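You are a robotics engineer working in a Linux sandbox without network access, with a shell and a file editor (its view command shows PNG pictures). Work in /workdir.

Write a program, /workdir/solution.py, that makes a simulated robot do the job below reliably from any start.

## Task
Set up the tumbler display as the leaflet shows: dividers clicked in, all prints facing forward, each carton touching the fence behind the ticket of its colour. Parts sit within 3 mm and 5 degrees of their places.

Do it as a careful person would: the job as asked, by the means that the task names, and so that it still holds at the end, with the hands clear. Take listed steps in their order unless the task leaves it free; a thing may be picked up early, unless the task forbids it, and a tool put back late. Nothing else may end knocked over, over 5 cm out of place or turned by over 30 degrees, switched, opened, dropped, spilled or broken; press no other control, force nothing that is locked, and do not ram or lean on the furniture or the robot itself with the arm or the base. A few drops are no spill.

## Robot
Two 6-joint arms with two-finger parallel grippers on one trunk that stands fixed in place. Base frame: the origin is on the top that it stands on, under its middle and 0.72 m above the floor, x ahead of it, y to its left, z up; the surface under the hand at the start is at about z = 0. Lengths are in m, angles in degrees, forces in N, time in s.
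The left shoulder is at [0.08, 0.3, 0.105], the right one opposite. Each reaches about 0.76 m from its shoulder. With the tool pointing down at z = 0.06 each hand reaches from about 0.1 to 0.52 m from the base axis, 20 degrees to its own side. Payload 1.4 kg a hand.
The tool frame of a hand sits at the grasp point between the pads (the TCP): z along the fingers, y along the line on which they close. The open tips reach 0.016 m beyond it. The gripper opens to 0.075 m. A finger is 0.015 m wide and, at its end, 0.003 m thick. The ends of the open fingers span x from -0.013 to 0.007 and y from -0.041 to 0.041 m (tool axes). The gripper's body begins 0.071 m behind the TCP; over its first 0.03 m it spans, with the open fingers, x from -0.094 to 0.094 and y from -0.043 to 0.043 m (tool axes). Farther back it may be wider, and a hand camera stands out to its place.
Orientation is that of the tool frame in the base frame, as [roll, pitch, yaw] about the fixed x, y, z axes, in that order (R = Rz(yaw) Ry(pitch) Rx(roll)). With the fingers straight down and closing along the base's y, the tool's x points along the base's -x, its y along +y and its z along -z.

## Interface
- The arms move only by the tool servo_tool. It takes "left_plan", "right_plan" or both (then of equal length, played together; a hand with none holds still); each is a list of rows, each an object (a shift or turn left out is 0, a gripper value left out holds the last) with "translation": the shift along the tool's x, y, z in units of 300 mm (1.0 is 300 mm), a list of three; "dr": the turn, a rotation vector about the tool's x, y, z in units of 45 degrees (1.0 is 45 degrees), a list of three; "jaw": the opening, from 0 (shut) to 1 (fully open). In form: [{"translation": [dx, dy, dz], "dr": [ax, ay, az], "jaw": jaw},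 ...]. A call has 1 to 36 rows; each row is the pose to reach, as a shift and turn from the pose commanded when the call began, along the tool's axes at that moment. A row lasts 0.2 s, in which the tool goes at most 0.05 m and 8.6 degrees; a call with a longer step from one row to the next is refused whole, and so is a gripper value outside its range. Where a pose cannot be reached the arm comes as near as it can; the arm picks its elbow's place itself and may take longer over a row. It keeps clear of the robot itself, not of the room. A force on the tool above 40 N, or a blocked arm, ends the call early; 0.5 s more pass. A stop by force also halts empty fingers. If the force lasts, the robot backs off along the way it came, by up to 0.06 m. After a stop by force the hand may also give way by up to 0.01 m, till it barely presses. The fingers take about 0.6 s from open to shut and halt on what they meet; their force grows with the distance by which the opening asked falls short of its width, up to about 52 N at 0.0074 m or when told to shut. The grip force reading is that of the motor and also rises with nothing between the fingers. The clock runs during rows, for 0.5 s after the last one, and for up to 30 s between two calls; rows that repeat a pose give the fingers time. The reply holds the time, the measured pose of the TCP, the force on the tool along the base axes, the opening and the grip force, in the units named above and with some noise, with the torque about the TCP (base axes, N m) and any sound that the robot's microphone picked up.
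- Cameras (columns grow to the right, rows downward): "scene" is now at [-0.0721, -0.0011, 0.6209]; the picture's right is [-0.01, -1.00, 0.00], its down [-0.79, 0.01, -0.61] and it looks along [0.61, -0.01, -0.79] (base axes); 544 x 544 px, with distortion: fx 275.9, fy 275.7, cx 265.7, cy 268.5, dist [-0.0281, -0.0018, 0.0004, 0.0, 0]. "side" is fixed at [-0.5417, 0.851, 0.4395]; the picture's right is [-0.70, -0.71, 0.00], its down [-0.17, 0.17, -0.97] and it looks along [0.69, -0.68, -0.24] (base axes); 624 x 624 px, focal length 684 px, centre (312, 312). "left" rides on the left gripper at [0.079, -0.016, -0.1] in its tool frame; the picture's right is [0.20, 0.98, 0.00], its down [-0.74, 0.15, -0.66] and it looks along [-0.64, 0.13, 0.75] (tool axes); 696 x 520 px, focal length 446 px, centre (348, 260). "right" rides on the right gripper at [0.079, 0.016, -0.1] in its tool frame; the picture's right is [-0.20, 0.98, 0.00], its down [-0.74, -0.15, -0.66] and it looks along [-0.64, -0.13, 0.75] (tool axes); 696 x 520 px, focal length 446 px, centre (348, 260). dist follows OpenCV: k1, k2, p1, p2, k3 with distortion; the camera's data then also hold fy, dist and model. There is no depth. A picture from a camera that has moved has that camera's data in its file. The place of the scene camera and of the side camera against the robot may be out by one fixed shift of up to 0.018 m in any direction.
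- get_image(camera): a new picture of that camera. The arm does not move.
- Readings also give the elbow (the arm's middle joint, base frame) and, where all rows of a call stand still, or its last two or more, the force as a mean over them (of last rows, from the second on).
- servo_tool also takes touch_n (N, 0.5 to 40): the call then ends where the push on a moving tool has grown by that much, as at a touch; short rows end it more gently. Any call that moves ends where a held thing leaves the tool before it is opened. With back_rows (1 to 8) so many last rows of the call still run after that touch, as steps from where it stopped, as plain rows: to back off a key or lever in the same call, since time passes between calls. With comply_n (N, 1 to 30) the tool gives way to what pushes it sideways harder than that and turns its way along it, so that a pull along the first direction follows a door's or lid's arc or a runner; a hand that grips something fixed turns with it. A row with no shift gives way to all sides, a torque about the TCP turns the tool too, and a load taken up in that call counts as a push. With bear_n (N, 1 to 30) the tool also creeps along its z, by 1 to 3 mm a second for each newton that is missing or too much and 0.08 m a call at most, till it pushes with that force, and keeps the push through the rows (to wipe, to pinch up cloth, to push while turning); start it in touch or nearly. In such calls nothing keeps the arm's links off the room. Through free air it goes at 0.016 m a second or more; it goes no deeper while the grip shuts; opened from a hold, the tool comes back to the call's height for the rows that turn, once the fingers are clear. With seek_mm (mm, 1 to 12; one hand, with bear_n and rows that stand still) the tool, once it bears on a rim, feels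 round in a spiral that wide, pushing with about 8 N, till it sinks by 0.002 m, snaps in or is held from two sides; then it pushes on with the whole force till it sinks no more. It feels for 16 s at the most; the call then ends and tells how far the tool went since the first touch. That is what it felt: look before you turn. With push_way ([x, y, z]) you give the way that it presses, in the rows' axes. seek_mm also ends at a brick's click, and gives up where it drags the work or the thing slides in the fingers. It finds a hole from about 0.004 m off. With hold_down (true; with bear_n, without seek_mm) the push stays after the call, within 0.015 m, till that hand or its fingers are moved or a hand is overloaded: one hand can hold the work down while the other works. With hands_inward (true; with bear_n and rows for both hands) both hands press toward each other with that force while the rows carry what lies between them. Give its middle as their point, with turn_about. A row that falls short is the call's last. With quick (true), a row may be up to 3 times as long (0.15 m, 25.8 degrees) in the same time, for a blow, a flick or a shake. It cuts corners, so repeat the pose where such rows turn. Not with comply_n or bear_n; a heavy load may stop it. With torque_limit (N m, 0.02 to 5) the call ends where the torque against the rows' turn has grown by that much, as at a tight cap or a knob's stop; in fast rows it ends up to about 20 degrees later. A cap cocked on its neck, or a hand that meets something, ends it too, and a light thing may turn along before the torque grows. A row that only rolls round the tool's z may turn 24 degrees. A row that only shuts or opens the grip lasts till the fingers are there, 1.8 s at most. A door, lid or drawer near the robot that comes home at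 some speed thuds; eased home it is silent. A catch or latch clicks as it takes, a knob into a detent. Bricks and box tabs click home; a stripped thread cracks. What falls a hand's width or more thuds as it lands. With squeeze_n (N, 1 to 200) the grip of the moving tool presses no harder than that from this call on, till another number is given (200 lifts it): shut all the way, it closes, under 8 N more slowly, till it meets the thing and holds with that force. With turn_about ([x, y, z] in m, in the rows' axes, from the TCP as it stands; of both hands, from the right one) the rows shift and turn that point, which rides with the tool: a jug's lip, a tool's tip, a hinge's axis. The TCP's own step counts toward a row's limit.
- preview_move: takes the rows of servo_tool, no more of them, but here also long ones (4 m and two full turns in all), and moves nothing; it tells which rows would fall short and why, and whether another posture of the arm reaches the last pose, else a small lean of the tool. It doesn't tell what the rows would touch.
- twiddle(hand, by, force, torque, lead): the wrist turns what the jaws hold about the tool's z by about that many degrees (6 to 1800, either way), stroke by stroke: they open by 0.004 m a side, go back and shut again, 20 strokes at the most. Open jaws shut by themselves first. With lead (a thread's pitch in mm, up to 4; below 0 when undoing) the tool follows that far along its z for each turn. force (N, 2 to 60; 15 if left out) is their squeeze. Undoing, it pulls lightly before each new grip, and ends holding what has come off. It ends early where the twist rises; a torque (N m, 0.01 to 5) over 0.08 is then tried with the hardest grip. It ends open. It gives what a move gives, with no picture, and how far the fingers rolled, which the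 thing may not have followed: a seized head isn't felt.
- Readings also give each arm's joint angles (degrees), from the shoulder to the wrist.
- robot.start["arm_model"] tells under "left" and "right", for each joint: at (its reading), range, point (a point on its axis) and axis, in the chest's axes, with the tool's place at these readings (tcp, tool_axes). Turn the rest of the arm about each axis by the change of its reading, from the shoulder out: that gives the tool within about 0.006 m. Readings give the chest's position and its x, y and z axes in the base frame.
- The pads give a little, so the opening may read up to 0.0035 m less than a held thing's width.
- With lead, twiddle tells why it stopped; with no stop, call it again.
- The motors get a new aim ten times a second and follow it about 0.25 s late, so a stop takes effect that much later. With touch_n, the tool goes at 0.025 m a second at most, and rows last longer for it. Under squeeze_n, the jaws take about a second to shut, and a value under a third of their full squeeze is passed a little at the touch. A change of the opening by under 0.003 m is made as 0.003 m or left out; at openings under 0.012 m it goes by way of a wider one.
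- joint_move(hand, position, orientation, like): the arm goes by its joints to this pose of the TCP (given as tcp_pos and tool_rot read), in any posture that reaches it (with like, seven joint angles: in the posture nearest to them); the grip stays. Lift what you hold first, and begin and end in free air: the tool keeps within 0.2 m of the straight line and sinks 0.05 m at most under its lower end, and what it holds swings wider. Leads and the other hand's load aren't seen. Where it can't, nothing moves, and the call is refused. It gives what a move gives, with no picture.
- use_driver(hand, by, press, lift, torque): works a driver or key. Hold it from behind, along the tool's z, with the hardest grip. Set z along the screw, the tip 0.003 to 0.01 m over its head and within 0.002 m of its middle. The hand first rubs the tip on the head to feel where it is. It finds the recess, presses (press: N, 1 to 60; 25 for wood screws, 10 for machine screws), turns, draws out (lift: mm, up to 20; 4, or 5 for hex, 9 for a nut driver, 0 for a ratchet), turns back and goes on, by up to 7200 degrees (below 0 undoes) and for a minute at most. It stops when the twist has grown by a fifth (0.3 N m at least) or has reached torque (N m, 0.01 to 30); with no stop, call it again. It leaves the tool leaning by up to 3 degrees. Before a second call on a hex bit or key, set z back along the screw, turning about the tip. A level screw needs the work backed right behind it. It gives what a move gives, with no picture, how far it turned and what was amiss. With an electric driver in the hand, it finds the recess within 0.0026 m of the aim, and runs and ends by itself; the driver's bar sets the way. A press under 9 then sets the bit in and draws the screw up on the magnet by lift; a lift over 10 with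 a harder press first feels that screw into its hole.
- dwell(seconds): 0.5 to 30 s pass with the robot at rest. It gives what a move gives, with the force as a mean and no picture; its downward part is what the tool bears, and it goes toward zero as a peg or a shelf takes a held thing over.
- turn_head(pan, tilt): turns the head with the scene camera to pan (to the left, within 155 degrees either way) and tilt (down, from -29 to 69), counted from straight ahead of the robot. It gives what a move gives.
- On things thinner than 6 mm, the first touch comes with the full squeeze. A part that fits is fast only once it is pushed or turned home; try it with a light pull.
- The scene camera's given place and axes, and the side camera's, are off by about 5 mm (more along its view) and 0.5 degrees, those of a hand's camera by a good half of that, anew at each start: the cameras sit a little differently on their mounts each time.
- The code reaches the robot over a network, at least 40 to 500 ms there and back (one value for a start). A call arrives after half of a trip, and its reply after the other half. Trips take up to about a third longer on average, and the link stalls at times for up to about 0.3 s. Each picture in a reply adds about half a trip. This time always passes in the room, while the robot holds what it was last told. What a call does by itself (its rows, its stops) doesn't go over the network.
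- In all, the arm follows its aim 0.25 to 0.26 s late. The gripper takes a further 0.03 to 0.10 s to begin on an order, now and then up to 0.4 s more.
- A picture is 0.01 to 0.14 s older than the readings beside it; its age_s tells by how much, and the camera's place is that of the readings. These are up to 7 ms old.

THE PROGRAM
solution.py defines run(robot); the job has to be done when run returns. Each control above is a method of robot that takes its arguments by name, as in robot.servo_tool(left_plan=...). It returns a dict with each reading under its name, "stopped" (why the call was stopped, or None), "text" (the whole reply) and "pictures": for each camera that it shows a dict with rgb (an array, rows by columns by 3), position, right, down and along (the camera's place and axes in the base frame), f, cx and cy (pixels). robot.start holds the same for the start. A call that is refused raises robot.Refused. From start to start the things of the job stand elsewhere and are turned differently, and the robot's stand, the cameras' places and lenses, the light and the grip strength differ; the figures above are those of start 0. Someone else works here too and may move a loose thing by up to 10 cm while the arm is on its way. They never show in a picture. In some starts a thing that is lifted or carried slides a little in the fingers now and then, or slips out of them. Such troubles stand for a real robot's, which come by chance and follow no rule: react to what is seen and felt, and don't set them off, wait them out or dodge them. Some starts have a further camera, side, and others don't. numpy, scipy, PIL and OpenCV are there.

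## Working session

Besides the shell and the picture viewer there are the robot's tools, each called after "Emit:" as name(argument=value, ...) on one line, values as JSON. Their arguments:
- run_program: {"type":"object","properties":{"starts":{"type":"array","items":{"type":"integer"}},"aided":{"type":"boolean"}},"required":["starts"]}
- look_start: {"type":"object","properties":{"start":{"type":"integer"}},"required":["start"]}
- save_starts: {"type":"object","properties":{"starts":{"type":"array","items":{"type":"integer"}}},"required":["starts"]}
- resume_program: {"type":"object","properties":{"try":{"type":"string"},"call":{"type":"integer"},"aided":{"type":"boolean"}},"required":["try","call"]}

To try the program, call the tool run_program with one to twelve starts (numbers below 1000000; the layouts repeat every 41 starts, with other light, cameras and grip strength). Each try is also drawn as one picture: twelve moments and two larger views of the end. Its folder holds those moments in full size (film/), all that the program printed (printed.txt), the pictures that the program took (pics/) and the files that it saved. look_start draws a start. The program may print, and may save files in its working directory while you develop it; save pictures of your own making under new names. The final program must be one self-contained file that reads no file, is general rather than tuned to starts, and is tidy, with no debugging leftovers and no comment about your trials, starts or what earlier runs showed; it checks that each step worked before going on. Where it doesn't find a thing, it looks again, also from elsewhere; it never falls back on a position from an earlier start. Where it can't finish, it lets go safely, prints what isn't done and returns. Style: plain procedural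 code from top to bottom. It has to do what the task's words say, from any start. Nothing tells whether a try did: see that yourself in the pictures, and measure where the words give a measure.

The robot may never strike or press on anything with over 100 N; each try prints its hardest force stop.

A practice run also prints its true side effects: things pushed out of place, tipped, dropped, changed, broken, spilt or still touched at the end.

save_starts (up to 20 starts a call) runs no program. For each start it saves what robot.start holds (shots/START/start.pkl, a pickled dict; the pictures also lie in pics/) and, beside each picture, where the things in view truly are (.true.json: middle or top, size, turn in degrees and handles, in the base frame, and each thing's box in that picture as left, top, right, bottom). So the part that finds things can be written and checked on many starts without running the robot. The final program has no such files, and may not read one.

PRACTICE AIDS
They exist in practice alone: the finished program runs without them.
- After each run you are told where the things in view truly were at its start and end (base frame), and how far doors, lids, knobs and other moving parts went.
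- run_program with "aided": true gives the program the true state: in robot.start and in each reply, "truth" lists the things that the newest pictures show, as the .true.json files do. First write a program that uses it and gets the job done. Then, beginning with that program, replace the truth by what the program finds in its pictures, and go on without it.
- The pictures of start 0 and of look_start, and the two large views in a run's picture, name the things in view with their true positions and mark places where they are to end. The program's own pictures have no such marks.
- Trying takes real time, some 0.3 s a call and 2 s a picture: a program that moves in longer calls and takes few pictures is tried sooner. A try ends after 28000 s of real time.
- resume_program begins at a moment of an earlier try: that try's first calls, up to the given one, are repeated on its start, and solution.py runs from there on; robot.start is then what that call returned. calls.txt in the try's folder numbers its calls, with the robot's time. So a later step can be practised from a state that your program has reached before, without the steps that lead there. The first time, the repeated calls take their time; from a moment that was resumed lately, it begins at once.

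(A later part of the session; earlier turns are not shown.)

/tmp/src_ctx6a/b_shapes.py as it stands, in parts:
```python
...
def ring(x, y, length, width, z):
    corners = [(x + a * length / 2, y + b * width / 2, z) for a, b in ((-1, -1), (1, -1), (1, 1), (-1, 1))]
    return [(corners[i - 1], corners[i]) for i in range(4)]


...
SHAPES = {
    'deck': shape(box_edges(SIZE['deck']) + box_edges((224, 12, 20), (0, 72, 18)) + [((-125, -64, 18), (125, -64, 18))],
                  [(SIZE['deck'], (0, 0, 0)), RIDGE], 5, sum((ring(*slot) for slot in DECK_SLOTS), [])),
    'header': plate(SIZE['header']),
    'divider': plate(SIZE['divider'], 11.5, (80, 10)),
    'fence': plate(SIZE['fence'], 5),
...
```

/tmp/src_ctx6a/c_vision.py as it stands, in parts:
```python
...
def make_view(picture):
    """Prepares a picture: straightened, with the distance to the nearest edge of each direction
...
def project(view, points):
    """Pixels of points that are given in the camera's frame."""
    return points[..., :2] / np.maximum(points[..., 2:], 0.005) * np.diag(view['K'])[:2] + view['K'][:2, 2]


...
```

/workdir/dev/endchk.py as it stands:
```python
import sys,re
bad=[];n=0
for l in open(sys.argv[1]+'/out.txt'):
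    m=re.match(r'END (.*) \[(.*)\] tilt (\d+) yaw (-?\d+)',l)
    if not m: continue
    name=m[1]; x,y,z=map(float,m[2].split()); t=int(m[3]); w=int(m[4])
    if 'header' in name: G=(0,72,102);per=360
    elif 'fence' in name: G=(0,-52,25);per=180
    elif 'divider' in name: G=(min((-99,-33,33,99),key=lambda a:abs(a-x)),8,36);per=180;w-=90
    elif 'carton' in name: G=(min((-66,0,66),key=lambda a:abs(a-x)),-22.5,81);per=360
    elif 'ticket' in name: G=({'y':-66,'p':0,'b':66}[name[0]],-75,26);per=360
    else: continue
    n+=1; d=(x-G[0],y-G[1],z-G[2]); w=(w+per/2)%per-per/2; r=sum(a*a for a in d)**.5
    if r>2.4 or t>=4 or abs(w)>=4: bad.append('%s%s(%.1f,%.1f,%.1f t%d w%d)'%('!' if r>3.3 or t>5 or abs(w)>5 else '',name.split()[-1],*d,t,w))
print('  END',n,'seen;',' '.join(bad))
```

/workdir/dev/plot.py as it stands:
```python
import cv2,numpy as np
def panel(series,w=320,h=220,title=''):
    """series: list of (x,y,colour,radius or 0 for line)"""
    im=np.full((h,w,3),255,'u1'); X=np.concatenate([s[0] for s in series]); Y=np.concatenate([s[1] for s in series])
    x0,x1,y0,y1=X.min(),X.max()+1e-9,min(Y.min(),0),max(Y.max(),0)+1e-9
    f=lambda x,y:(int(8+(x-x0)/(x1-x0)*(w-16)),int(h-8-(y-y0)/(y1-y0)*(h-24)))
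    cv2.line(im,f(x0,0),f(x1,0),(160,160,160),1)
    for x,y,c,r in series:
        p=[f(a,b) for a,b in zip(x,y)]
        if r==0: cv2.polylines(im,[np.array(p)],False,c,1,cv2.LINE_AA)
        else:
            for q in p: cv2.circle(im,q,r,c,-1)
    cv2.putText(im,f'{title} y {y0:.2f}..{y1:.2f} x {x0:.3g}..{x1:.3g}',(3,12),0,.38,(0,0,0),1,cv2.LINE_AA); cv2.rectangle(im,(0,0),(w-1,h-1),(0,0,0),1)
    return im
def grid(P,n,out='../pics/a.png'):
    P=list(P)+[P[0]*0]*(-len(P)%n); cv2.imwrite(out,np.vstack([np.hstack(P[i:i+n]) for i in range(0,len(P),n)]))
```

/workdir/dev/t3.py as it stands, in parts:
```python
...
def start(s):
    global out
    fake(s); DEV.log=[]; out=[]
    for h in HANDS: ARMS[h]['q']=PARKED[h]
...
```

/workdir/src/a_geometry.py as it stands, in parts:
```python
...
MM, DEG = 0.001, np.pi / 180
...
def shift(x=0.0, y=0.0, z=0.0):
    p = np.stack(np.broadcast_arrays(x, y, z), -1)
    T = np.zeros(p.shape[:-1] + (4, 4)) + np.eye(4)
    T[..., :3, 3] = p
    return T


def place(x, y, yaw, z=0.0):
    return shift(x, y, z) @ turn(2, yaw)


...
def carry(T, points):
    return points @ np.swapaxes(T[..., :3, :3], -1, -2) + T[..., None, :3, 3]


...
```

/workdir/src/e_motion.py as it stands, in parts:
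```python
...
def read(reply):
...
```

```bash
cd /workdir; ls shots/0 shots/0/pics; ls runs/026_start207 | head -20; ls runs/026_start207/pics | wc -l; cat dev/dbg.py | head -150
```

```text
shots/0:
pics
start.pkl

shots/0/pics:
000_left.json
000_left.png
000_left.true.json
000_right.json
000_right.png
000_right.true.json
000_scene.json
000_scene.png
000_scene.true.json
000_side.json
000_side.png
000_side.true.json
calls.txt
film
film.png
log.pkl
out.txt
pics
printed.txt
solution.py
trouble1.pkl
trouble10.pkl
trouble2.pkl
trouble3.pkl
trouble4.pkl
trouble5.pkl
trouble6.pkl
trouble7.pkl
trouble8.pkl
trouble9.pkl
v001.jpg
v002.jpg
1024
import os,pickle,time
class DEV:
    n=0; last=None; im=None; log=[]; out='.'; quiet=False; truth=None
    def draw(im,view,model,T,boxes,col,scale=1):
        k,uv,n=in_sight(view,model,T,boxes)
        for u in uv: cv2.circle(im,tuple((((u+.5)*scale-.5)*16).astype(int)),12,col,-1,cv2.LINE_AA,4)
    def image(view,scale=1):
        im=np.clip(view['rgb'][...,::-1],0,255).astype('u1').copy()
        return cv2.resize(im,None,fx=scale,fy=scale,interpolation=cv2.INTER_CUBIC)
    def located(view,name,m,T0,T1,boxes,share,seen,z,found):
        if view['rgb'] is not DEV.last: DEV.last=view['rgb']; DEV.n+=1; DEV.im=DEV.image(view); DEV.row=0
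        if not found: DEV.draw(DEV.im,view,m,T0,boxes,(255,0,255))
        DEV.draw(DEV.im,view,m,T1,boxes,(0,255,0) if found else (0,0,255)); DEV.row+=1
        cv2.putText(DEV.im,f'{DEV.n} {name} {share:.2f} {seen} z{norm(z):.1f}',(4,len(DEV.im)-16*DEV.row+10),0,.5,(0,255,255),1,cv2.LINE_AA)
        cv2.imwrite(f'{DEV.out}/v{DEV.n:03d}.jpg',DEV.im)
        v=twist(inv(T0)@T1)
        if not DEV.quiet: print(f'    v{DEV.n} {view["camera"][:5]} {name} {"ok" if found else "MISS"} {share:.2f}/{seen} z={norm(z):.1f}',f(v))
def f(v):
    v=np.asarray(v)
    if v.shape==(4,4): v=twist(v)
    return '['+' '.join('%.1f'%x for x in v[:3]/MM)+(' | '+' '.join('%.1f'%x for x in v[3:]/DEG) if len(v)>3 else '')+']'
def g(v,k=1): return '['+' '.join('%.*f'%(k,x) for x in np.ravel(v))+']'
def _sent(hand,part,opening,options,reply):
    DEV.log.append(('move',hand,np.vstack([ARMS[hand]['aim'],part]),ARMS[hand]['q'],opening,options,{k:v for k,v in reply.items() if k!='truth'}))
    if reply.get('truth'): DEV.truth=reply['truth']
DEV.sent=_sent
DEV.say=lambda *a:print(*a,flush=True)
def _true(x):
    return place(*x['centre'][:2],x['yaw']*DEG+(np.pi/2 if 'divider' in x['name'] else 0),x['centre'][2])
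def _check(name):
    tr=WORLD['robot'].truth if hasattr(WORLD['robot'],'truth') else None
    if not tr: return
    D=[x for x in tr if 'deck' in x['name']]; k=THINGS[name]['kind']; c=pose_of(name)@shift(z=SIZE[k][2]/2e3)
    X=[x for x in tr if k in x['name']]
    if not D or not X: return
    x=min(X,key=lambda x:norm(x['centre']-c[:3,3])); D=place(*D[0]['centre'][:2],D[0]['yaw']*DEG)
    print('  TRUE',name,'in deck',f((inv(D)@_true(x))[:3,3]),'believed',f((inv(pose_of('deck'))@c)[:3,3]),'tilt',x['tilt'],'yaw',round(np.degrees(yaw_of(inv(D)@_true(x)))),x['foot_top_z'])
DEV.check=_check
def _end():
    tr=WORLD['robot'].get_image(camera='scene').get('truth') or []
    D=[place(*x['centre'][:2],x['yaw']*DEG) for x in tr if 'deck' in x['name']]
    for x in tr if D else []: print('END',x['name'],f((inv(D[0])@_true(x))[:3,3]),'tilt',x['tilt'],'yaw',round(np.degrees(yaw_of(inv(D[0])@_true(x)))))
DEV.end=_end
DEV.trail=[]; DEV.placed={}
def _felt(way,start,held):
    k=int(np.abs(way).argmax()); t=np.array(DEV.trail); DEV.trail=[]
    print('  feel',g(way,0),'from',f(start),'to',f(t[-1,:3]*MM),'held' if held else 'free',len(t))
    print('    trail',' '.join('%.1f%s/%.1f'%(r[k],'' if k==2 else ',%.1f'%r[2],r[3]) for r in t))
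DEV.felt=_felt
def _moved(tr):
    D=[place(*x['centre'][:2],x['yaw']*DEG) for x in tr if 'deck' in x['name']]
    for x in tr if D else []:
        p=(inv(D[0])@_true(x))[:3,3]/MM; z=[v for k,v in (('carton',81),('ticket',26),('fence',25),('divider',36)) if k in x['name']]
        if z and abs(p[0])<110 and abs(p[1])<86 and abs(p[2]-z[0])<2:
            key=(x['name'],round(p[0]/33)); v=np.r_[p[:2],x['tilt']]; old=DEV.placed.get(key)
            if old is None or (np.abs(v-old)>(2.4,2.2,2.5)).any():
                if old is not None: print('  MOVED',key,g(old),'->',g(v),'v',DEV.n)
                DEV.placed[key]=v
class Spy:
    def __init__(s,r): s.r=r; s.truth=r.start.get('truth'); s.start=r.start; s.Refused=r.Refused
    def __getattr__(s,k):
        def call(**kw):
            r=getattr(s.r,k)(**kw)
            DEV.pics+=k=='get_image'
            if k=='get_image' and r.get('truth'): s.truth=r['truth']; _moved(s.truth)
            return r
        return call
def setup_truth(robot):
    begin(robot if isinstance(robot,Spy) else Spy(robot))
    add_truth(robot.start['truth'])
def add_truth(tr):
    O={}
    for x in tr: O.setdefault(x['name'],[]).append(place(*x['centre'][:2],x['yaw']*DEG))
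    def add(n,k,on,T,s):
        if n not in THINGS: set_thing(n,on,T,s,kind=k,shape=SHAPES[k])
    F=(4,4,.1,.02,.02,1)
    if 'display deck' in O: add('deck','deck',None,O['display deck'][0],F)
    if 'header board' in O:
        H=O['header board'][0]; add('header rack','header rack',None,H,F); add('header','header','header rack',shift(z=.005),IN_SLOT); add('fence','fence','header rack',shift(0,-.046,.005),IN_SLOT)
        add('divider rack','divider rack',None,H@place(.03,-.174,np.pi/2),F)
        for i in range(4): add(f'divider {i+1}','divider','divider rack',shift(0,.04*i-.06,.006),IN_SLOT)
        add('ticket rack','ticket rack',None,H@shift(.58,-.214),F)
        for c,x in (('blue',-.062),('yellow',0),('pink',.062)): add(f'ticket {round(x/.062)+2}','ticket','ticket rack',shift(x,0,.005),IN_SLOT); THINGS[f'ticket {round(x/.062)+2}']['colour']=c
    for i,T in enumerate(O.get('little tumbler carton',[])): add(list(LANES)[i]+' carton','carton',None,T,F); THINGS[list(LANES)[i]+' carton'].update(colour=list(LANES)[i],votes=np.array([1.,0,0,0]))
    if 'leaflet' in O and 'leaflet' not in THINGS: set_thing('leaflet',None,O['leaflet'][0]@shift(0,-.094)@LEAFLET_LEAN,(4,4,4,1,1,1),kind='leaflet',shape=SHAPES['leaflet'])
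def run(robot):
    import traceback,sys
    old=sys.stdout; sys.stdout=open('out.txt','w',buffering=1)
    try: run2(Spy(robot)); DEV.end()
    except Exception: traceback.print_exc(file=sys.stdout); print('CRASH'); old.write(traceback.format_exc()[-200:])
    finally: pickle.dump(DEV.log,open('log.pkl','wb')); sys.stdout=old
DEV.pics=0; DEV.ring=[]; DEV.troubles=0
def snapshot():
    import copy
    return copy.deepcopy(({n:{k:v for k,v in t.items() if k!='shape'} for n,t in THINGS.items()},{h:dict(a,heard='') for h,a in ARMS.items()},WORLD['errors'],DEV.pics,DEV.n))
def restore(s):
    import copy
    T,A,WORLD['errors'],DEV.pics,DEV.n=copy.deepcopy(s); THINGS.clear(); THINGS.update(T); ARMS.update(A)
    for n,t in THINGS.items(): t['shape']=SHAPES.get(t['kind'] or n) if 'fingers' not in n else finger_shape(n.split()[0],.075)
_take_view=take_view
def take_view(eye):
    DEV.ring=DEV.ring[-11:]+[(eye,snapshot())]
    return _take_view(eye)
def _trouble(self,*a):
    Exception.__init__(self,*a)
    if 'OFFLINE' in globals(): return
    import traceback
    DEV.troubles+=1; print('RAISE',DEV.troubles,*a,'@',' '.join(x.name for x in traceback.extract_stack()[-7:-1]),'call',len(DEV.log)+DEV.pics)
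    if DEV.troubles<12: pickle.dump(DEV.ring+[('now',snapshot())],open(f'trouble{DEV.troubles}.pkl','wb'))
Trouble.__init__=_trouble
```

View /workdir/start0/pics/000_scene.png

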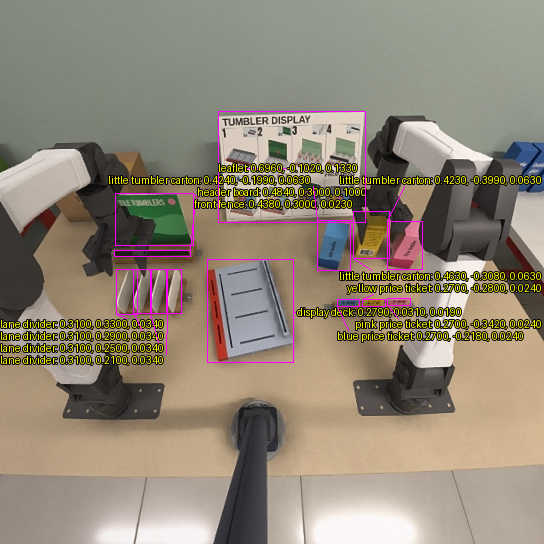

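```bash
cd /workdir; cat dev/top.py; cat dev/load.py; cat dev/build.py; cat dev/sm.sh; cat dev/all3.sh
```

```text
def topview(extra=[],txt=''):
    S=420; im=np.full((int(S*.85),int(S*1.5),3),255,'u1')
    def px(p): return np.c_[(0.75-p[:,1])*S,(0.8-p[:,0])*S].astype(np.int32)
    def dbox(b,col,th=1):
        T=inv(b[0]); h=b[1]; c=carry(T,np.array([[a*h[0],c*h[1],0] for a,c in ((-1,-1),(1,-1),(1,1),(-1,1))])); cv2.polylines(im,[px(c)],True,col,th,cv2.LINE_AA)
    for b in obstacles()[1:]: dbox(b,(0,0,0))
    for h in HANDS: dbox(box(shift(*BASE[h][:2]),(170,170,100)),(128,128,128))
    for T,col in extra:
        for part in SHAPES['deck']['blocks']: dbox(box(T,*part),col)
    cv2.putText(im,txt,(5,20),0,.6,(0,0,255),1,cv2.LINE_AA)
    return im
def montage(ims,c=3):
    while len(ims)%c: ims.append(ims[0]*0)
    cv2.imwrite('/workdir/pics/a.png',np.vstack([np.hstack(ims[i:i+c]) for i in range(0,len(ims),c)]))
OFFLINE=1
import glob,pickle,time,sys
exec(''.join(open(n).read() for n in sorted(glob.glob('/workdir/src/[a-y]_*.py')))+open('/workdir/dev/dbg.py').read())
np.set_printoptions(precision=2,suppress=True,linewidth=190)
from plot import *
import os; os.makedirs('/workdir/pics/v',exist_ok=True); DEV.out='/workdir/pics/v'
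import glob,sys,re
src=''.join(open(n).read()+'\n' for n in sorted(glob.glob('/workdir/src/[a-z]_*.py')))
args=sys.argv[1:]
if args==['final']:
    src=''.join(l for l in src.splitlines(True) if not l.rstrip().endswith('#D'))
    src=re.sub(r'\n+(# -----)',r'\n\n\n\1',src); src=re.sub(r'\n{2,}(def |class )',r'\n\n\n\1',src).rstrip()+'\n'
else:
    src+='\nrun2=run\n'+open('/workdir/dev/dbg.py').read()+''.join(open(a).read() for a in args)
open('/workdir/solution.py','w').write(src)
compile(src,'solution.py','exec')
# summary of troubles and the end state of each try of a run
for d in /workdir/runs/$1_*; do echo "== $(basename $d) $(grep -c '^DONE' $d/out.txt) done; slid fits $(grep -c '~ ok' $d/out.txt)"; grep -n '^RAISE\|^CRASH\|^Not done' $d/out.txt | sed 's/ @ .* \([a-z_]* [a-z_]*\) call/ @ \1/' | cut -c1-${2:-130} | head -${3:-8}; python3 /workdir/dev/endchk.py $d; done
(timeout 570 python3 t3.py $(seq 0 2 40) > /tmp/a.txt 2>&1 & timeout 570 python3 t3.py $(seq 1 2 40) > /tmp/b.txt 2>&1; wait); sort -n /tmp/a.txt /tmp/b.txt | sed 's/0\././g; s/ [lr]\.[6-9]//g; s/ [lr]1.0//g'
```

```bash
cd /workdir/dev; cat > br.py <<'E'
exec(open('load.py').read())
ims=[]
for n in (1,7,12,20,25,30):
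    s=pickle.load(open(f'../shots/{n}/start.pkl','rb'))
    import json
    tr=json.load(open(f'../shots/{n}/pics/000_scene.true.json'))
    tr=tr if isinstance(tr,list) else tr.get('truth') or list(tr.values())[0]
    H=[place(*x['centre'][:2],x['yaw']*DEG) for x in tr if x['name']=='header board']
    if not H: continue
    v=make_view(s['pictures']['scene'])
    ys,xs=np.mgrid[0.08:-0.30:-0.001,-0.2:0.75:0.001]
    P=carry(inv(v['T'])@H[0],np.c_[xs.ravel(),ys.ravel(),0*xs.ravel()+0.002])
    uv=project(v,P).reshape(*xs.shape,2).astype('f4')
    im=cv2.remap(np.clip(v['rgb'][...,::-1],0,255).astype('u1').copy(),uv[...,0],uv[...,1],cv2.INTER_CUBIC)
    for T,k in ((np.eye(4),'header rack'),(place(.03,-.174,np.pi/2),'divider rack'),(shift(.58,-.214),'ticket rack')):
        sz,at=SHAPES[k]['blocks'][0]
        c=carry(T,np.array([e[0] for e in ring(at[0],at[1],*sz[:2],0)])*MM)
        cv2.polylines(im,[np.c_[(c[:,0]+.2)*1000,(0.08-c[:,1])*1000].astype(np.int32)],True,(0,255,0),1)
    ims.append(im)
cv2.imwrite('../pics/a.png',np.vstack(ims[:3]))
E
python3 br.py
```

```text
Traceback (most recent call last):
  File "/workdir/dev/br.py", line 8, in <module>
    H=[place(*x['centre'][:2],x['yaw']*DEG) for x in tr if x['name']=='header board']
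                                                     ^^
TypeError: 'float' object is not iterable
```

View /workdir/pics/a.png

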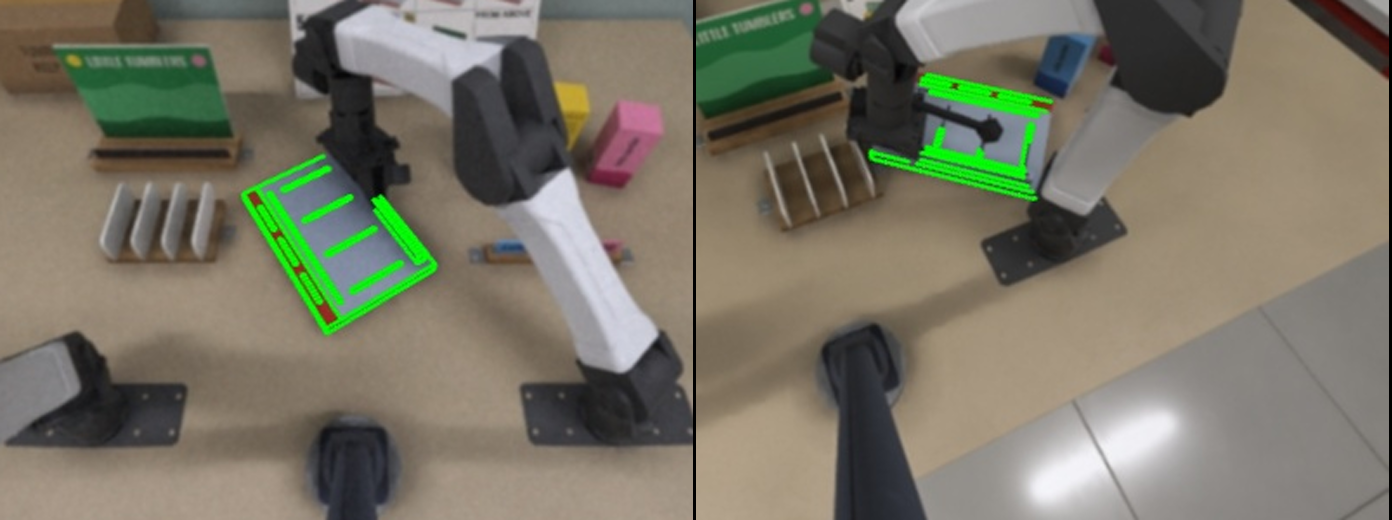

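```bash
cd /workdir; for d in runs/026_*; do echo == $d; grep -n '^DRAG\|  drag \|stopped\|^RAISE' $d/out.txt | cut -c1-210 | head -24; done | head -90
```

```text
== runs/026_start205
51:DRAG right deck [0.0 72.0 38.0 | -180.0 0.0 0.0] 4 of 4 [274.0 28.9 0.0 | 0.0 -0.0 -167.5] [354.0 8.9 0.0 | -0.0 -0.0 -137.5]
58:  drag 2 [47.7 -29.6 0.0 | -0.0 0.0 -16.3] lag [-0.0 -0.0 0.0 | -0.0 0.0 -0.0] grip [-1.5 0.2 -0.8 | 0.1 8.6 -0.6] 0.0121 [-4.1  2.7 -2.5]
61:  drag 2 [38.6 -21.3 0.0 | -0.0 0.0 -6.9] lag [-37.7 -7.1 -0.0 | 0.0 -0.0 -7.3] grip [-4.6 -0.1 -0.3 | -1.1 14.2 -1.2] 0.0126 [-15.4  -6.4  -5. ]
64:DRAG right deck [0.0 72.0 38.0 | -180.0 0.0 0.0] 3 of 3 [289.8 25.9 0.0 | 0.0 0.0 -154.5] [354.0 8.9 0.0 | -0.0 -0.0 -137.5]
71:  drag 1 [38.7 -20.2 0.0 | 0.0 0.0 -6.4] lag [0.0 0.0 0.0 | -0.0 0.0 -0.0] grip [-1.5 0.2 -1.3 | -0.3 9.2 -0.5] 0.0121 [-15.3  -4.5  -2.6]
72:  stopped: stopped in row 7 (right hand): the force on the tool passed its limit at 48 N (the readings are from after the stop); the commanded pose is now the measured one []
75:  drag 1 [28.4 -13.4 0.0 | 0.0 0.0 -0.7] lag [-41.4 -12.9 -0.0 | -0.0 0.0 -5.4] grip [-12.3 0.0 2.1 | -1.3 11.5 0.2] 0.0121 [6.2 7.2 5.1]
78:DRAG right deck [0.0 72.0 38.0 | -180.0 0.0 0.0] 3 of 3 [303.5 24.6 0.0 | 0.0 0.0 -147.8] [354.0 8.9 0.0 | -0.0 -0.0 -137.5]
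85:  drag 1 [28.3 -12.5 0.0 | 0.0 0.0 -0.3] lag [0.0 -0.0 0.0 | -0.0 0.0 0.0] grip [-1.0 1.3 -0.4 | -0.3 5.6 -0.0] 0.0121 [-12.4  -2.8   0.1]
88:  drag 1 [28.5 -12.6 0.0 | 0.0 0.0 -0.3] lag [-25.8 -11.0 -0.4 | 0.0 0.0 -0.3] grip [-2.4 1.1 -0.6 | -1.5 11.9 0.2] 0.0124 [-18.7  -3.    0.8]
91:DRAG right deck [0.0 72.0 38.0 | -180.0 0.0 0.0] 3 of 3 [302.9 24.4 0.0 | 0.0 -0.0 -147.8] [354.0 8.9 0.0 | -0.0 -0.0 -137.5]
98:  drag 1 [28.7 -12.4 0.0 | 0.0 0.0 -0.4] lag [0.0 0.0 0.0 | -0.0 0.0 0.0] grip [-0.7 0.8 -0.4 | -0.3 5.4 0.0] 0.0121 [-8.7  0.8  0.4]
101:  drag 1 [28.8 -12.6 0.0 | 0.0 0.0 -0.3] lag [-26.3 -10.9 -0.3 | 0.0 0.0 -0.3] grip [-2.2 0.7 -0.6 | -1.3 12.3 0.2] 0.0122 [-6.1  6.   0.1]
102:  stopped: stopped in row 3 (right hand): the force on the tool passed its limit at 40 N (the readings are from after the stop); the commanded pose is now the measured one []
105:  drag 1 [26.6 -10.8 0.0 | 0.0 0.0 0.3] lag [-52.7 -22.1 -0.5 | 0.0 0.0 -0.6] grip [-4.2 0.7 -0.4 | -1.7 12.3 0.5] 0.0124 [4.  5.6 4.3]
106:  stopped: stopped in row 5 (right hand): the force on the tool passed its limit at 40 N (the readings are from after the stop); the commanded pose is now the measured one []
107:RAISE 1 a pose is out of reach @ persist do_step arrange drag_deck let_go glide call 87
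183:  stopped: None ["right hand out of reach, approached as far as the arm can: row 18 (row 18: the arm would meet the robot's body; short by 0.003 m and 1.0 degrees)"]
184:RAISE 2 with the header: the arm did not get there @ run persist do_step set_in insert put call 124
534:RAISE 3 the fence does not go home @ run run persist do_step set_in insert call 313
622:RAISE 4 the fence does not go home @ run run persist do_step set_in insert call 356
711:RAISE 5 no hand can bring the yellow carton to its place @ <module> run run persist do_step fetch call 399
726:RAISE 6 no hand can bring the yellow carton to its place @ <module> run run persist do_step fetch call 403
740:RAISE 7 no hand can bring the yellow carton to its place @ <module> run run persist do_step fetch call 406
== runs/026_start206
50:DRAG right deck [0.0 72.0 38.0 | -180.0 0.0 0.0] 6 of 6 [327.0 -68.3 0.0 | 0.0 -0.0 -160.2] [287.0 -88.3 0.0 | -0.0 -0.0 -100.2]
57:  drag 1 [-27.9 -3.0 0.0 | -0.0 0.0 -20.1] lag [0.0 -0.0 0.0 | -0.0 0.0 -0.0] grip [-0.3 -1.5 -0.0 | -1.0 -0.0 -5.3] 0.0141 [-0.8  0.9  0. ]
60:  drag 1 [-27.7 -2.5 0.0 | -0.0 0.0 -19.2] lag [0.6 -7.1 -0.0 | 0.1 0.0 -15.9] grip [-1.3 -2.9 -0.3 | -2.0 -1.5 -18.3] 0.0208 [1.  2.9 1.9]
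63:  drag 1 [-25.4 -0.0 0.0 | 0.0 0.0 -12.7] lag [0.4 -13.6 -0.0 | 0.1 0.0 -31.4] grip [-1.7 -3.4 -3.2 | -2.0 -3.8 -28.0] 0.0252 [1.7 5.  1.6]
66:  drag 1 [-21.8 2.3 0.0 | 0.0 0.0 -6.8] lag [6.7 -16.7 0.0 | 0.1 0.1 -41.1] grip [-0.4 -3.9 -3.6 | -0.8 -6.3 -33.8] 0.0288 [-2.3  4.6 -0.4]
69:  drag 1 [-18.7 3.8 0.0 | 0.0 0.0 -2.9] lag [17.7 -16.9 0.0 | 0.2 0.1 -46.6] grip [0.1 -4.2 -3.7 | 0.7 -9.2 -36.4] 0.0307 [5.3 9.8 2.6]
72:DRAG right deck [0.0 72.0 38.0 | -180.0 0.0 0.0] 5 of 5 [324.2 -79.5 0.0 | 0.0 0.0 -143.3] [287.0 -88.3 0.0 | -0.0 -0.0 -100.2]
79:  drag 1 [-17.7 6.9 0.0 | 0.0 0.0 -12.6] lag [0.0 0.0 -0.0 | 0.0 0.0 0.0] grip [0.2 -0.7 -0.1 | 0.2 -0.8 -1.9] 0.0126 [7.5 2.3 1.1]
82:  drag 2 [-17.1 9.5 0.0 | 0.0 0.0 -21.3] lag [2.9 3.9 -0.0 | -0.0 0.0 -11.3] grip [-1.1 -2.1 -0.5 | 0.8 -0.8 -16.2] 0.0193 [ 7.3 -0.2  1.9]
85:  drag 2 [-20.5 7.0 0.0 | 0.0 0.0 -15.2] lag [-1.2 8.2 0.0 | -0.1 0.1 -28.5] grip [-1.6 -2.6 -2.0 | 1.9 -2.8 -27.6] 0.0246 [ 3.7 -2.5 -0.2]
88:  drag 1 [-22.0 1.7 0.0 | 0.0 0.0 -3.5] lag [4.5 10.6 0.0 | -0.2 0.1 -40.5] grip [-0.6 -2.9 -2.0 | 2.9 -6.0 -30.9] 0.0265 [8.8 3.5 1. ]
91:  drag 2 [-21.2 3.2 0.0 | 0.0 0.0 -8.2] lag [21.3 10.6 -0.1 | -0.2 0.1 -43.5] grip [0.4 -2.9 -3.3 | 4.4 -8.8 -36.7] 0.0294 [ 5.7  1.7 -1.1]
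94:DRAG right deck [0.0 72.0 38.0 | -180.0 0.0 0.0] 4 of 4 [320.6 -71.6 0.0 | 0.0 0.0 -128.7] [287.0 -88.3 0.0 | -0.0 -0.0 -100.2]
101:  drag 1 [-21.1 3.0 0.0 | 0.0 0.0 -8.1] lag [-0.0 -0.0 -0.0 | -0.0 -0.0 -0.0] grip [0.7 -0.8 -0.2 | 0.3 -2.2 -0.7] 0.0122 [8.2 6.9 1.3]
104:  drag 1 [-21.2 3.0 0.0 | 0.0 0.0 -8.0] lag [10.3 0.5 0.0 | 0.0 0.0 -7.2] grip [0.7 -1.1 -0.4 | 0.3 -4.7 -4.8] 0.0139 [6.1 5.6 1. ]
107:  drag 1 [-21.3 3.1 0.0 | 0.0 0.0 -8.1] lag [20.6 -0.3 0.0 | 0.0 0.1 -14.4] grip [0.4 -2.0 -0.5 | 0.5 -7.8 -11.4] 0.0168 [4.4 5.9 1.2]
110:  drag 1 [-21.1 3.1 0.0 | 0.0 0.0 -7.9] lag [30.7 -2.3 -0.0 | 0.0 0.1 -21.7] grip [0.1 -2.3 -1.2 | 1.2 -10.0 -18.2] 0.0195 [4.6 8.4 0.5]
113:  drag 1 [-20.7 3.6 0.0 | 0.0 0.0 -8.1] lag [40.4 -5.4 -0.0 | 0.0 0.1 -28.8] grip [0.3 -2.7 -1.3 | 1.7 -12.0 -24.5] 0.0229 [10.1 12.  -1.7]
116:  drag 1 [-14.7 5.0 0.0 | 0.0 0.0 -5.1] lag [49.1 -9.4 -0.0 | 0.0 0.2 -36.2] grip [1.1 -3.3 -2.5 | 2.8 -13.5 -30.5] 0.0262 [ 2.3 11.5 -2.6]
119:  drag 2 [-12.1 26.2 0.0 | 0.0 0.0 -10.2] lag [55.9 -9.4 -0.0 | 0.0 0.2 -40.5] grip [1.7 -2.9 -5.6 | 5.8 -14.1 -37.8] 0.0296 [ 2.4  9.1 -3.2]
122:DRAG right deck [0.0 72.0 38.0 | -180.0 0.0 0.0] 2 of 2 [316.1 -86.2 0.0 | 0.0 0.0 -120.7] [287.0 -88.3 0.0 | -0.0 -0.0 -100.2]
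129:  drag 1 [-9.5 26.3 0.0 | 0.0 0.0 -18.5] lag [0.0 0.0 0.0 | -0.0 -0.0 0.0] grip [0.1 -0.2 -0.0 | 2.5 -1.0 -4.8] 0.0143 [13.1 -0.9 -2.1]
132:  drag 1 [-20.1 18.3 0.0 | 0.0 0.0 -11.5] lag [-3.9 19.8 0.1 | -0.0 0.0 -14.7] grip [0.6 0.0 -1.8 | 6.8 -2.6 -14.8] 0.0191 [ 9.7 -0.2  1.5]
135:  drag 1 [-24.4 11.4 0.0 | 0.0 0.0 -7.5] lag [9.4 31.6 0.0 | -0.1 0.1 -23.6] grip [1.9 -0.1 -1.6 | 8.7 -5.8 -21.0] 0.0227 [ 9.8  2.5 -1.2]
== runs/026_start207
70:DRAG right deck [60.0 72.0 38.0 | 0.0 172.5 0.0] 9 of 16 [259.5 -280.4 0.0 | -0.0 -0.0 14.7] [279.5 -260.4 0.0 | 0.0 0.0 174.7]
77:  drag 1 [-16.4 12.8 0.0 | -0.0 0.0 -18.7] lag [0.0 0.0 -0.0 | -0.0 0.0 -0.0] grip [0.9 0.2 -0.5 | -0.5 -0.9 -5.5] 0.014 [ 6.8 -1.2  2. ]
80:  drag 1 [-14.3 15.3 0.0 | -0.0 0.0 -12.4] lag [5.1 7.9 -0.7 | -2.1 -0.0 -16.1] grip [1.1 -0.9 -0.9 | -1.0 -1.2 -15.1] 0.0187 [ 3.8 -2.2  1.6]
83:  drag 1 [-13.9 15.3 0.0 | -0.0 0.0 -8.2] lag [5.2 5.6 -0.7 | -3.5 -0.1 -26.5] grip [0.9 -1.2 -2.6 | -2.7 -0.5 -21.0] 0.0211 [1.7 2.8 2.3]
86:  drag 1 [-13.5 14.4 0.0 | -0.0 0.0 -7.1] lag [0.6 -0.1 -0.1 | -4.4 -0.1 -33.4] grip [1.2 -1.9 -3.5 | -5.2 0.5 -25.6] 0.0238 [-1.5  1.2  4.3]
89:  drag 1 [-12.2 11.5 0.0 | -0.0 0.0 -4.3] lag [-4.9 -5.4 0.7 | -5.2 -0.1 -39.6] grip [1.1 -2.3 -4.4 | -7.1 1.2 -28.4] 0.0257 [-9.1  0.7  1.6]
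92:  drag 3 [4.1 -2.3 0.0 | -0.0 0.0 -14.9] lag [-12.2 -10.7 1.6 | -5.7 -0.1 -43.1] grip [2.0 -3.0 -5.3 | -4.3 -1.3 -38.0] 0.032 [0.5 1.2 3.2]
95:DRAG right deck [60.0 72.0 38.0 | 0.0 180.0 0.0] 7 of 14 [263.6 -278.6 0.0 | -0.0 -0.0 39.7] [279.5 -260.4 0.0 | 0.0 0.0 174.7]
102:  drag 2 [-5.0 -4.4 0.0 | -0.0 0.0 -15.6] lag [0.0 0.0 0.0 | -0.0 0.0 0.0] grip [2.5 0.5 0.2 | 2.4 -2.9 -1.1] 0.0133 [ 9.6 -1.3  0.5]
103:  stopped: stopped in row 7 (right hand): the force on the tool passed its limit at 40 N (the readings are from after the stop); the commanded pose is now the measured one []
106:  drag 3 [-4.3 -2.4 0.0 | -0.0 0.0 -24.1] lag [12.0 10.8 -0.0 | -0.0 -0.0 -9.7] grip [2.1 0.4 -0.8 | 5.6 -7.4 -7.3] 0.0156 [ 2.7 -3.8 -0.5]
109:DRAG right deck [60.0 72.0 38.0 | 0.0 180.0 0.0] 6 of 13 [260.4 -264.9 0.0 | -0.0 -0.0 50.6] [279.5 -260.4 0.0 | 0.0 0.0 174.7]
117:  drag 2 [-3.8 -2.1 0.0 | -0.0 0.0 -23.6] lag [-0.0 -0.0 0.0 | 0.0 0.0 -0.0] grip [1.5 -0.0 -0.2 | 4.3 -5.8 -8.9] 0.0164 [12.8  1.   0.1]
120:  drag 2 [-4.9 -1.0 0.0 | -0.0 0.0 -24.1] lag [25.2 18.9 -0.0 | -0.1 0.1 -19.3] grip [2.5 3.5 -1.9 | 9.6 -10.9 -26.9] 0.0234 [19.4 -1.  -9.2]
121:  stopped: stopped in row 7 (right hand): the held thing left the tool; the commanded pose is now the measured one []
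124:  drag 2 [-6.2 -2.9 0.0 | -0.0 0.0 -23.2] lag [55.6 28.0 -0.1 | -0.2 0.1 -39.7] grip [88.7 32.1 -1.1 | -0.4 0.9 -58.1] 0.0 [-2.  -1.9 -2. ]
127:DRAG right deck [60.0 72.0 38.0 | 0.0 180.0 0.0] 6 of 13 [261.4 -266.8 0.0 | -0.0 -0.0 51.7] [279.5 -260.4 0.0 | 0.0 0.0 174.7]
134:  drag 2 [-5.4 -3.8 0.0 | -0.0 0.0 -22.7] lag [0.0 0.0 0.0 | 0.0 -0.0 0.0] grip [1.3 0.1 -1.2 | 5.4 -5.9 -8.9] 0.0168 [12.1 -0.3  1.2]
137:  drag 2 [10.4 -22.3 0.0 | -0.0 0.0 -10.0] lag [24.4 20.4 -0.0 | 0.0 -0.0 -19.7] grip [6.8 5.7 -3.1 | 11.6 -9.4 -14.5] 0.0242 [20.5 -1.1 -7.4]
140:DRAG right deck [60.0 72.0 38.0 | 0.0 180.0 0.0] 5 of 12 [262.0 -267.4 0.0 | -0.0 -0.0 51.8] [279.5 -260.4 0.0 | 0.0 0.0 174.7]
147:  drag 1 [-6.0 -4.1 0.0 | -0.0 0.0 -22.5] lag [-0.0 -0.0 0.0 | -0.0 0.0 -0.0] grip [0.9 0.4 -0.5 | 4.9 -5.3 -8.6] 0.0168 [12.2 -2.3 -2.5]
148:  stopped: stopped in row 3 (right hand): the force on the tool passed its limit at 40 N (the readings are from after the stop); the commanded pose is now the measured one []
151:  drag 1 [-6.6 -4.8 0.0 | -0.0 0.0 -23.0] lag [23.4 20.6 0.2 | 0.1 0.0 -19.1] grip [0.3 1.2 -1.0 | 6.7 -7.2 -7.1] 0.016 [ 1.3 -2.1  1.4]
157:DRAG right deck [90.0 72.0 38.0 | 0.0 172.5 0.0] 7 of 13 [262.2 -267.8 0.0 | -0.0 -0.0 51.9] [282.2 -247.8 0.0 | -0.0 -0.0 -178.1]
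== runs/026_start208
57:DRAG right deck [0.0 72.0 38.0 | -180.0 0.0 0.0] 8 of 8 [306.2 -156.5 -0.0 | -0.0 -0.0 -84.5] [266.2 -136.5 0.0 | -0.0 -0.0 -164.5]
64:  drag 1 [13.6 23.7 -0.0 | -0.0 0.0 19.6] lag [0.0 0.0 0.0 | 0.0 0.0 0.0] grip [0.9 1.2 -0.8 | 2.1 0.1 4.6] 0.0137 [4.1 0.8 0. ]
67:  drag 1 [12.7 19.6 -0.0 | -0.0 0.0 15.5] lag [3.4 18.6 0.0 | -0.0 -0.0 16.9] grip [1.0 2.7 -0.8 | 5.4 -0.4 16.3] 0.0196 [ 7.9  0.6 -0.3]
70:  drag 1 [9.6 8.9 -0.0 | -0.0 0.0 7.0] lag [0.6 33.1 0.0 | -0.1 -0.0 29.3] grip [1.0 3.7 -2.7 | 6.8 -0.3 21.5] 0.0227 [ 6.2 -6.7 -0.6]
73:  drag 2 [5.1 0.3 -0.0 | -0.0 0.0 8.2] lag [-4.8 39.3 0.0 | -0.1 -0.0 34.7] grip [0.7 3.9 -4.9 | 7.4 -1.0 27.6] 0.0244 [ 6.8 -5.2 -1.1]
76:  drag 3 [3.3 -5.5 0.0 | -0.0 -0.0 8.6] lag [-5.1 37.8 0.0 | -0.1 -0.0 41.2] grip [1.0 4.1 -5.7 | 6.4 -1.7 32.8] 0.0277 [ 5.  -5.7 -4.1]
79:  drag 4 [2.7 -10.8 0.0 | -0.0 -0.0 8.0] lag [-2.9 31.5 0.0 | -0.1 -0.0 48.0] grip [1.8 3.5 -8.4 | 3.1 -3.0 37.9] 0.0308 [ 3.8 -5.5  3.1]
154:RAISE 1 the header does not go home @ run run persist do_step set_in insert call 89
232:RAISE 2 the header does not go home @ run run persist do_step set_in insert call 125
310:RAISE 3 the header does not go home @ run run persist do_step set_in insert call 161
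384:RAISE 4 the header is not where it was @ persist do_step fetch take close_on lose call 197
411:RAISE 5 the header is not where it was @ persist do_step fetch take close_on lose call 207
438:RAISE 6 the header is not where it was @ persist do_step fetch take close_on lose call 217
461:RAISE 7 the header is not where it was @ persist do_step fetch take close_on lose call 225
```

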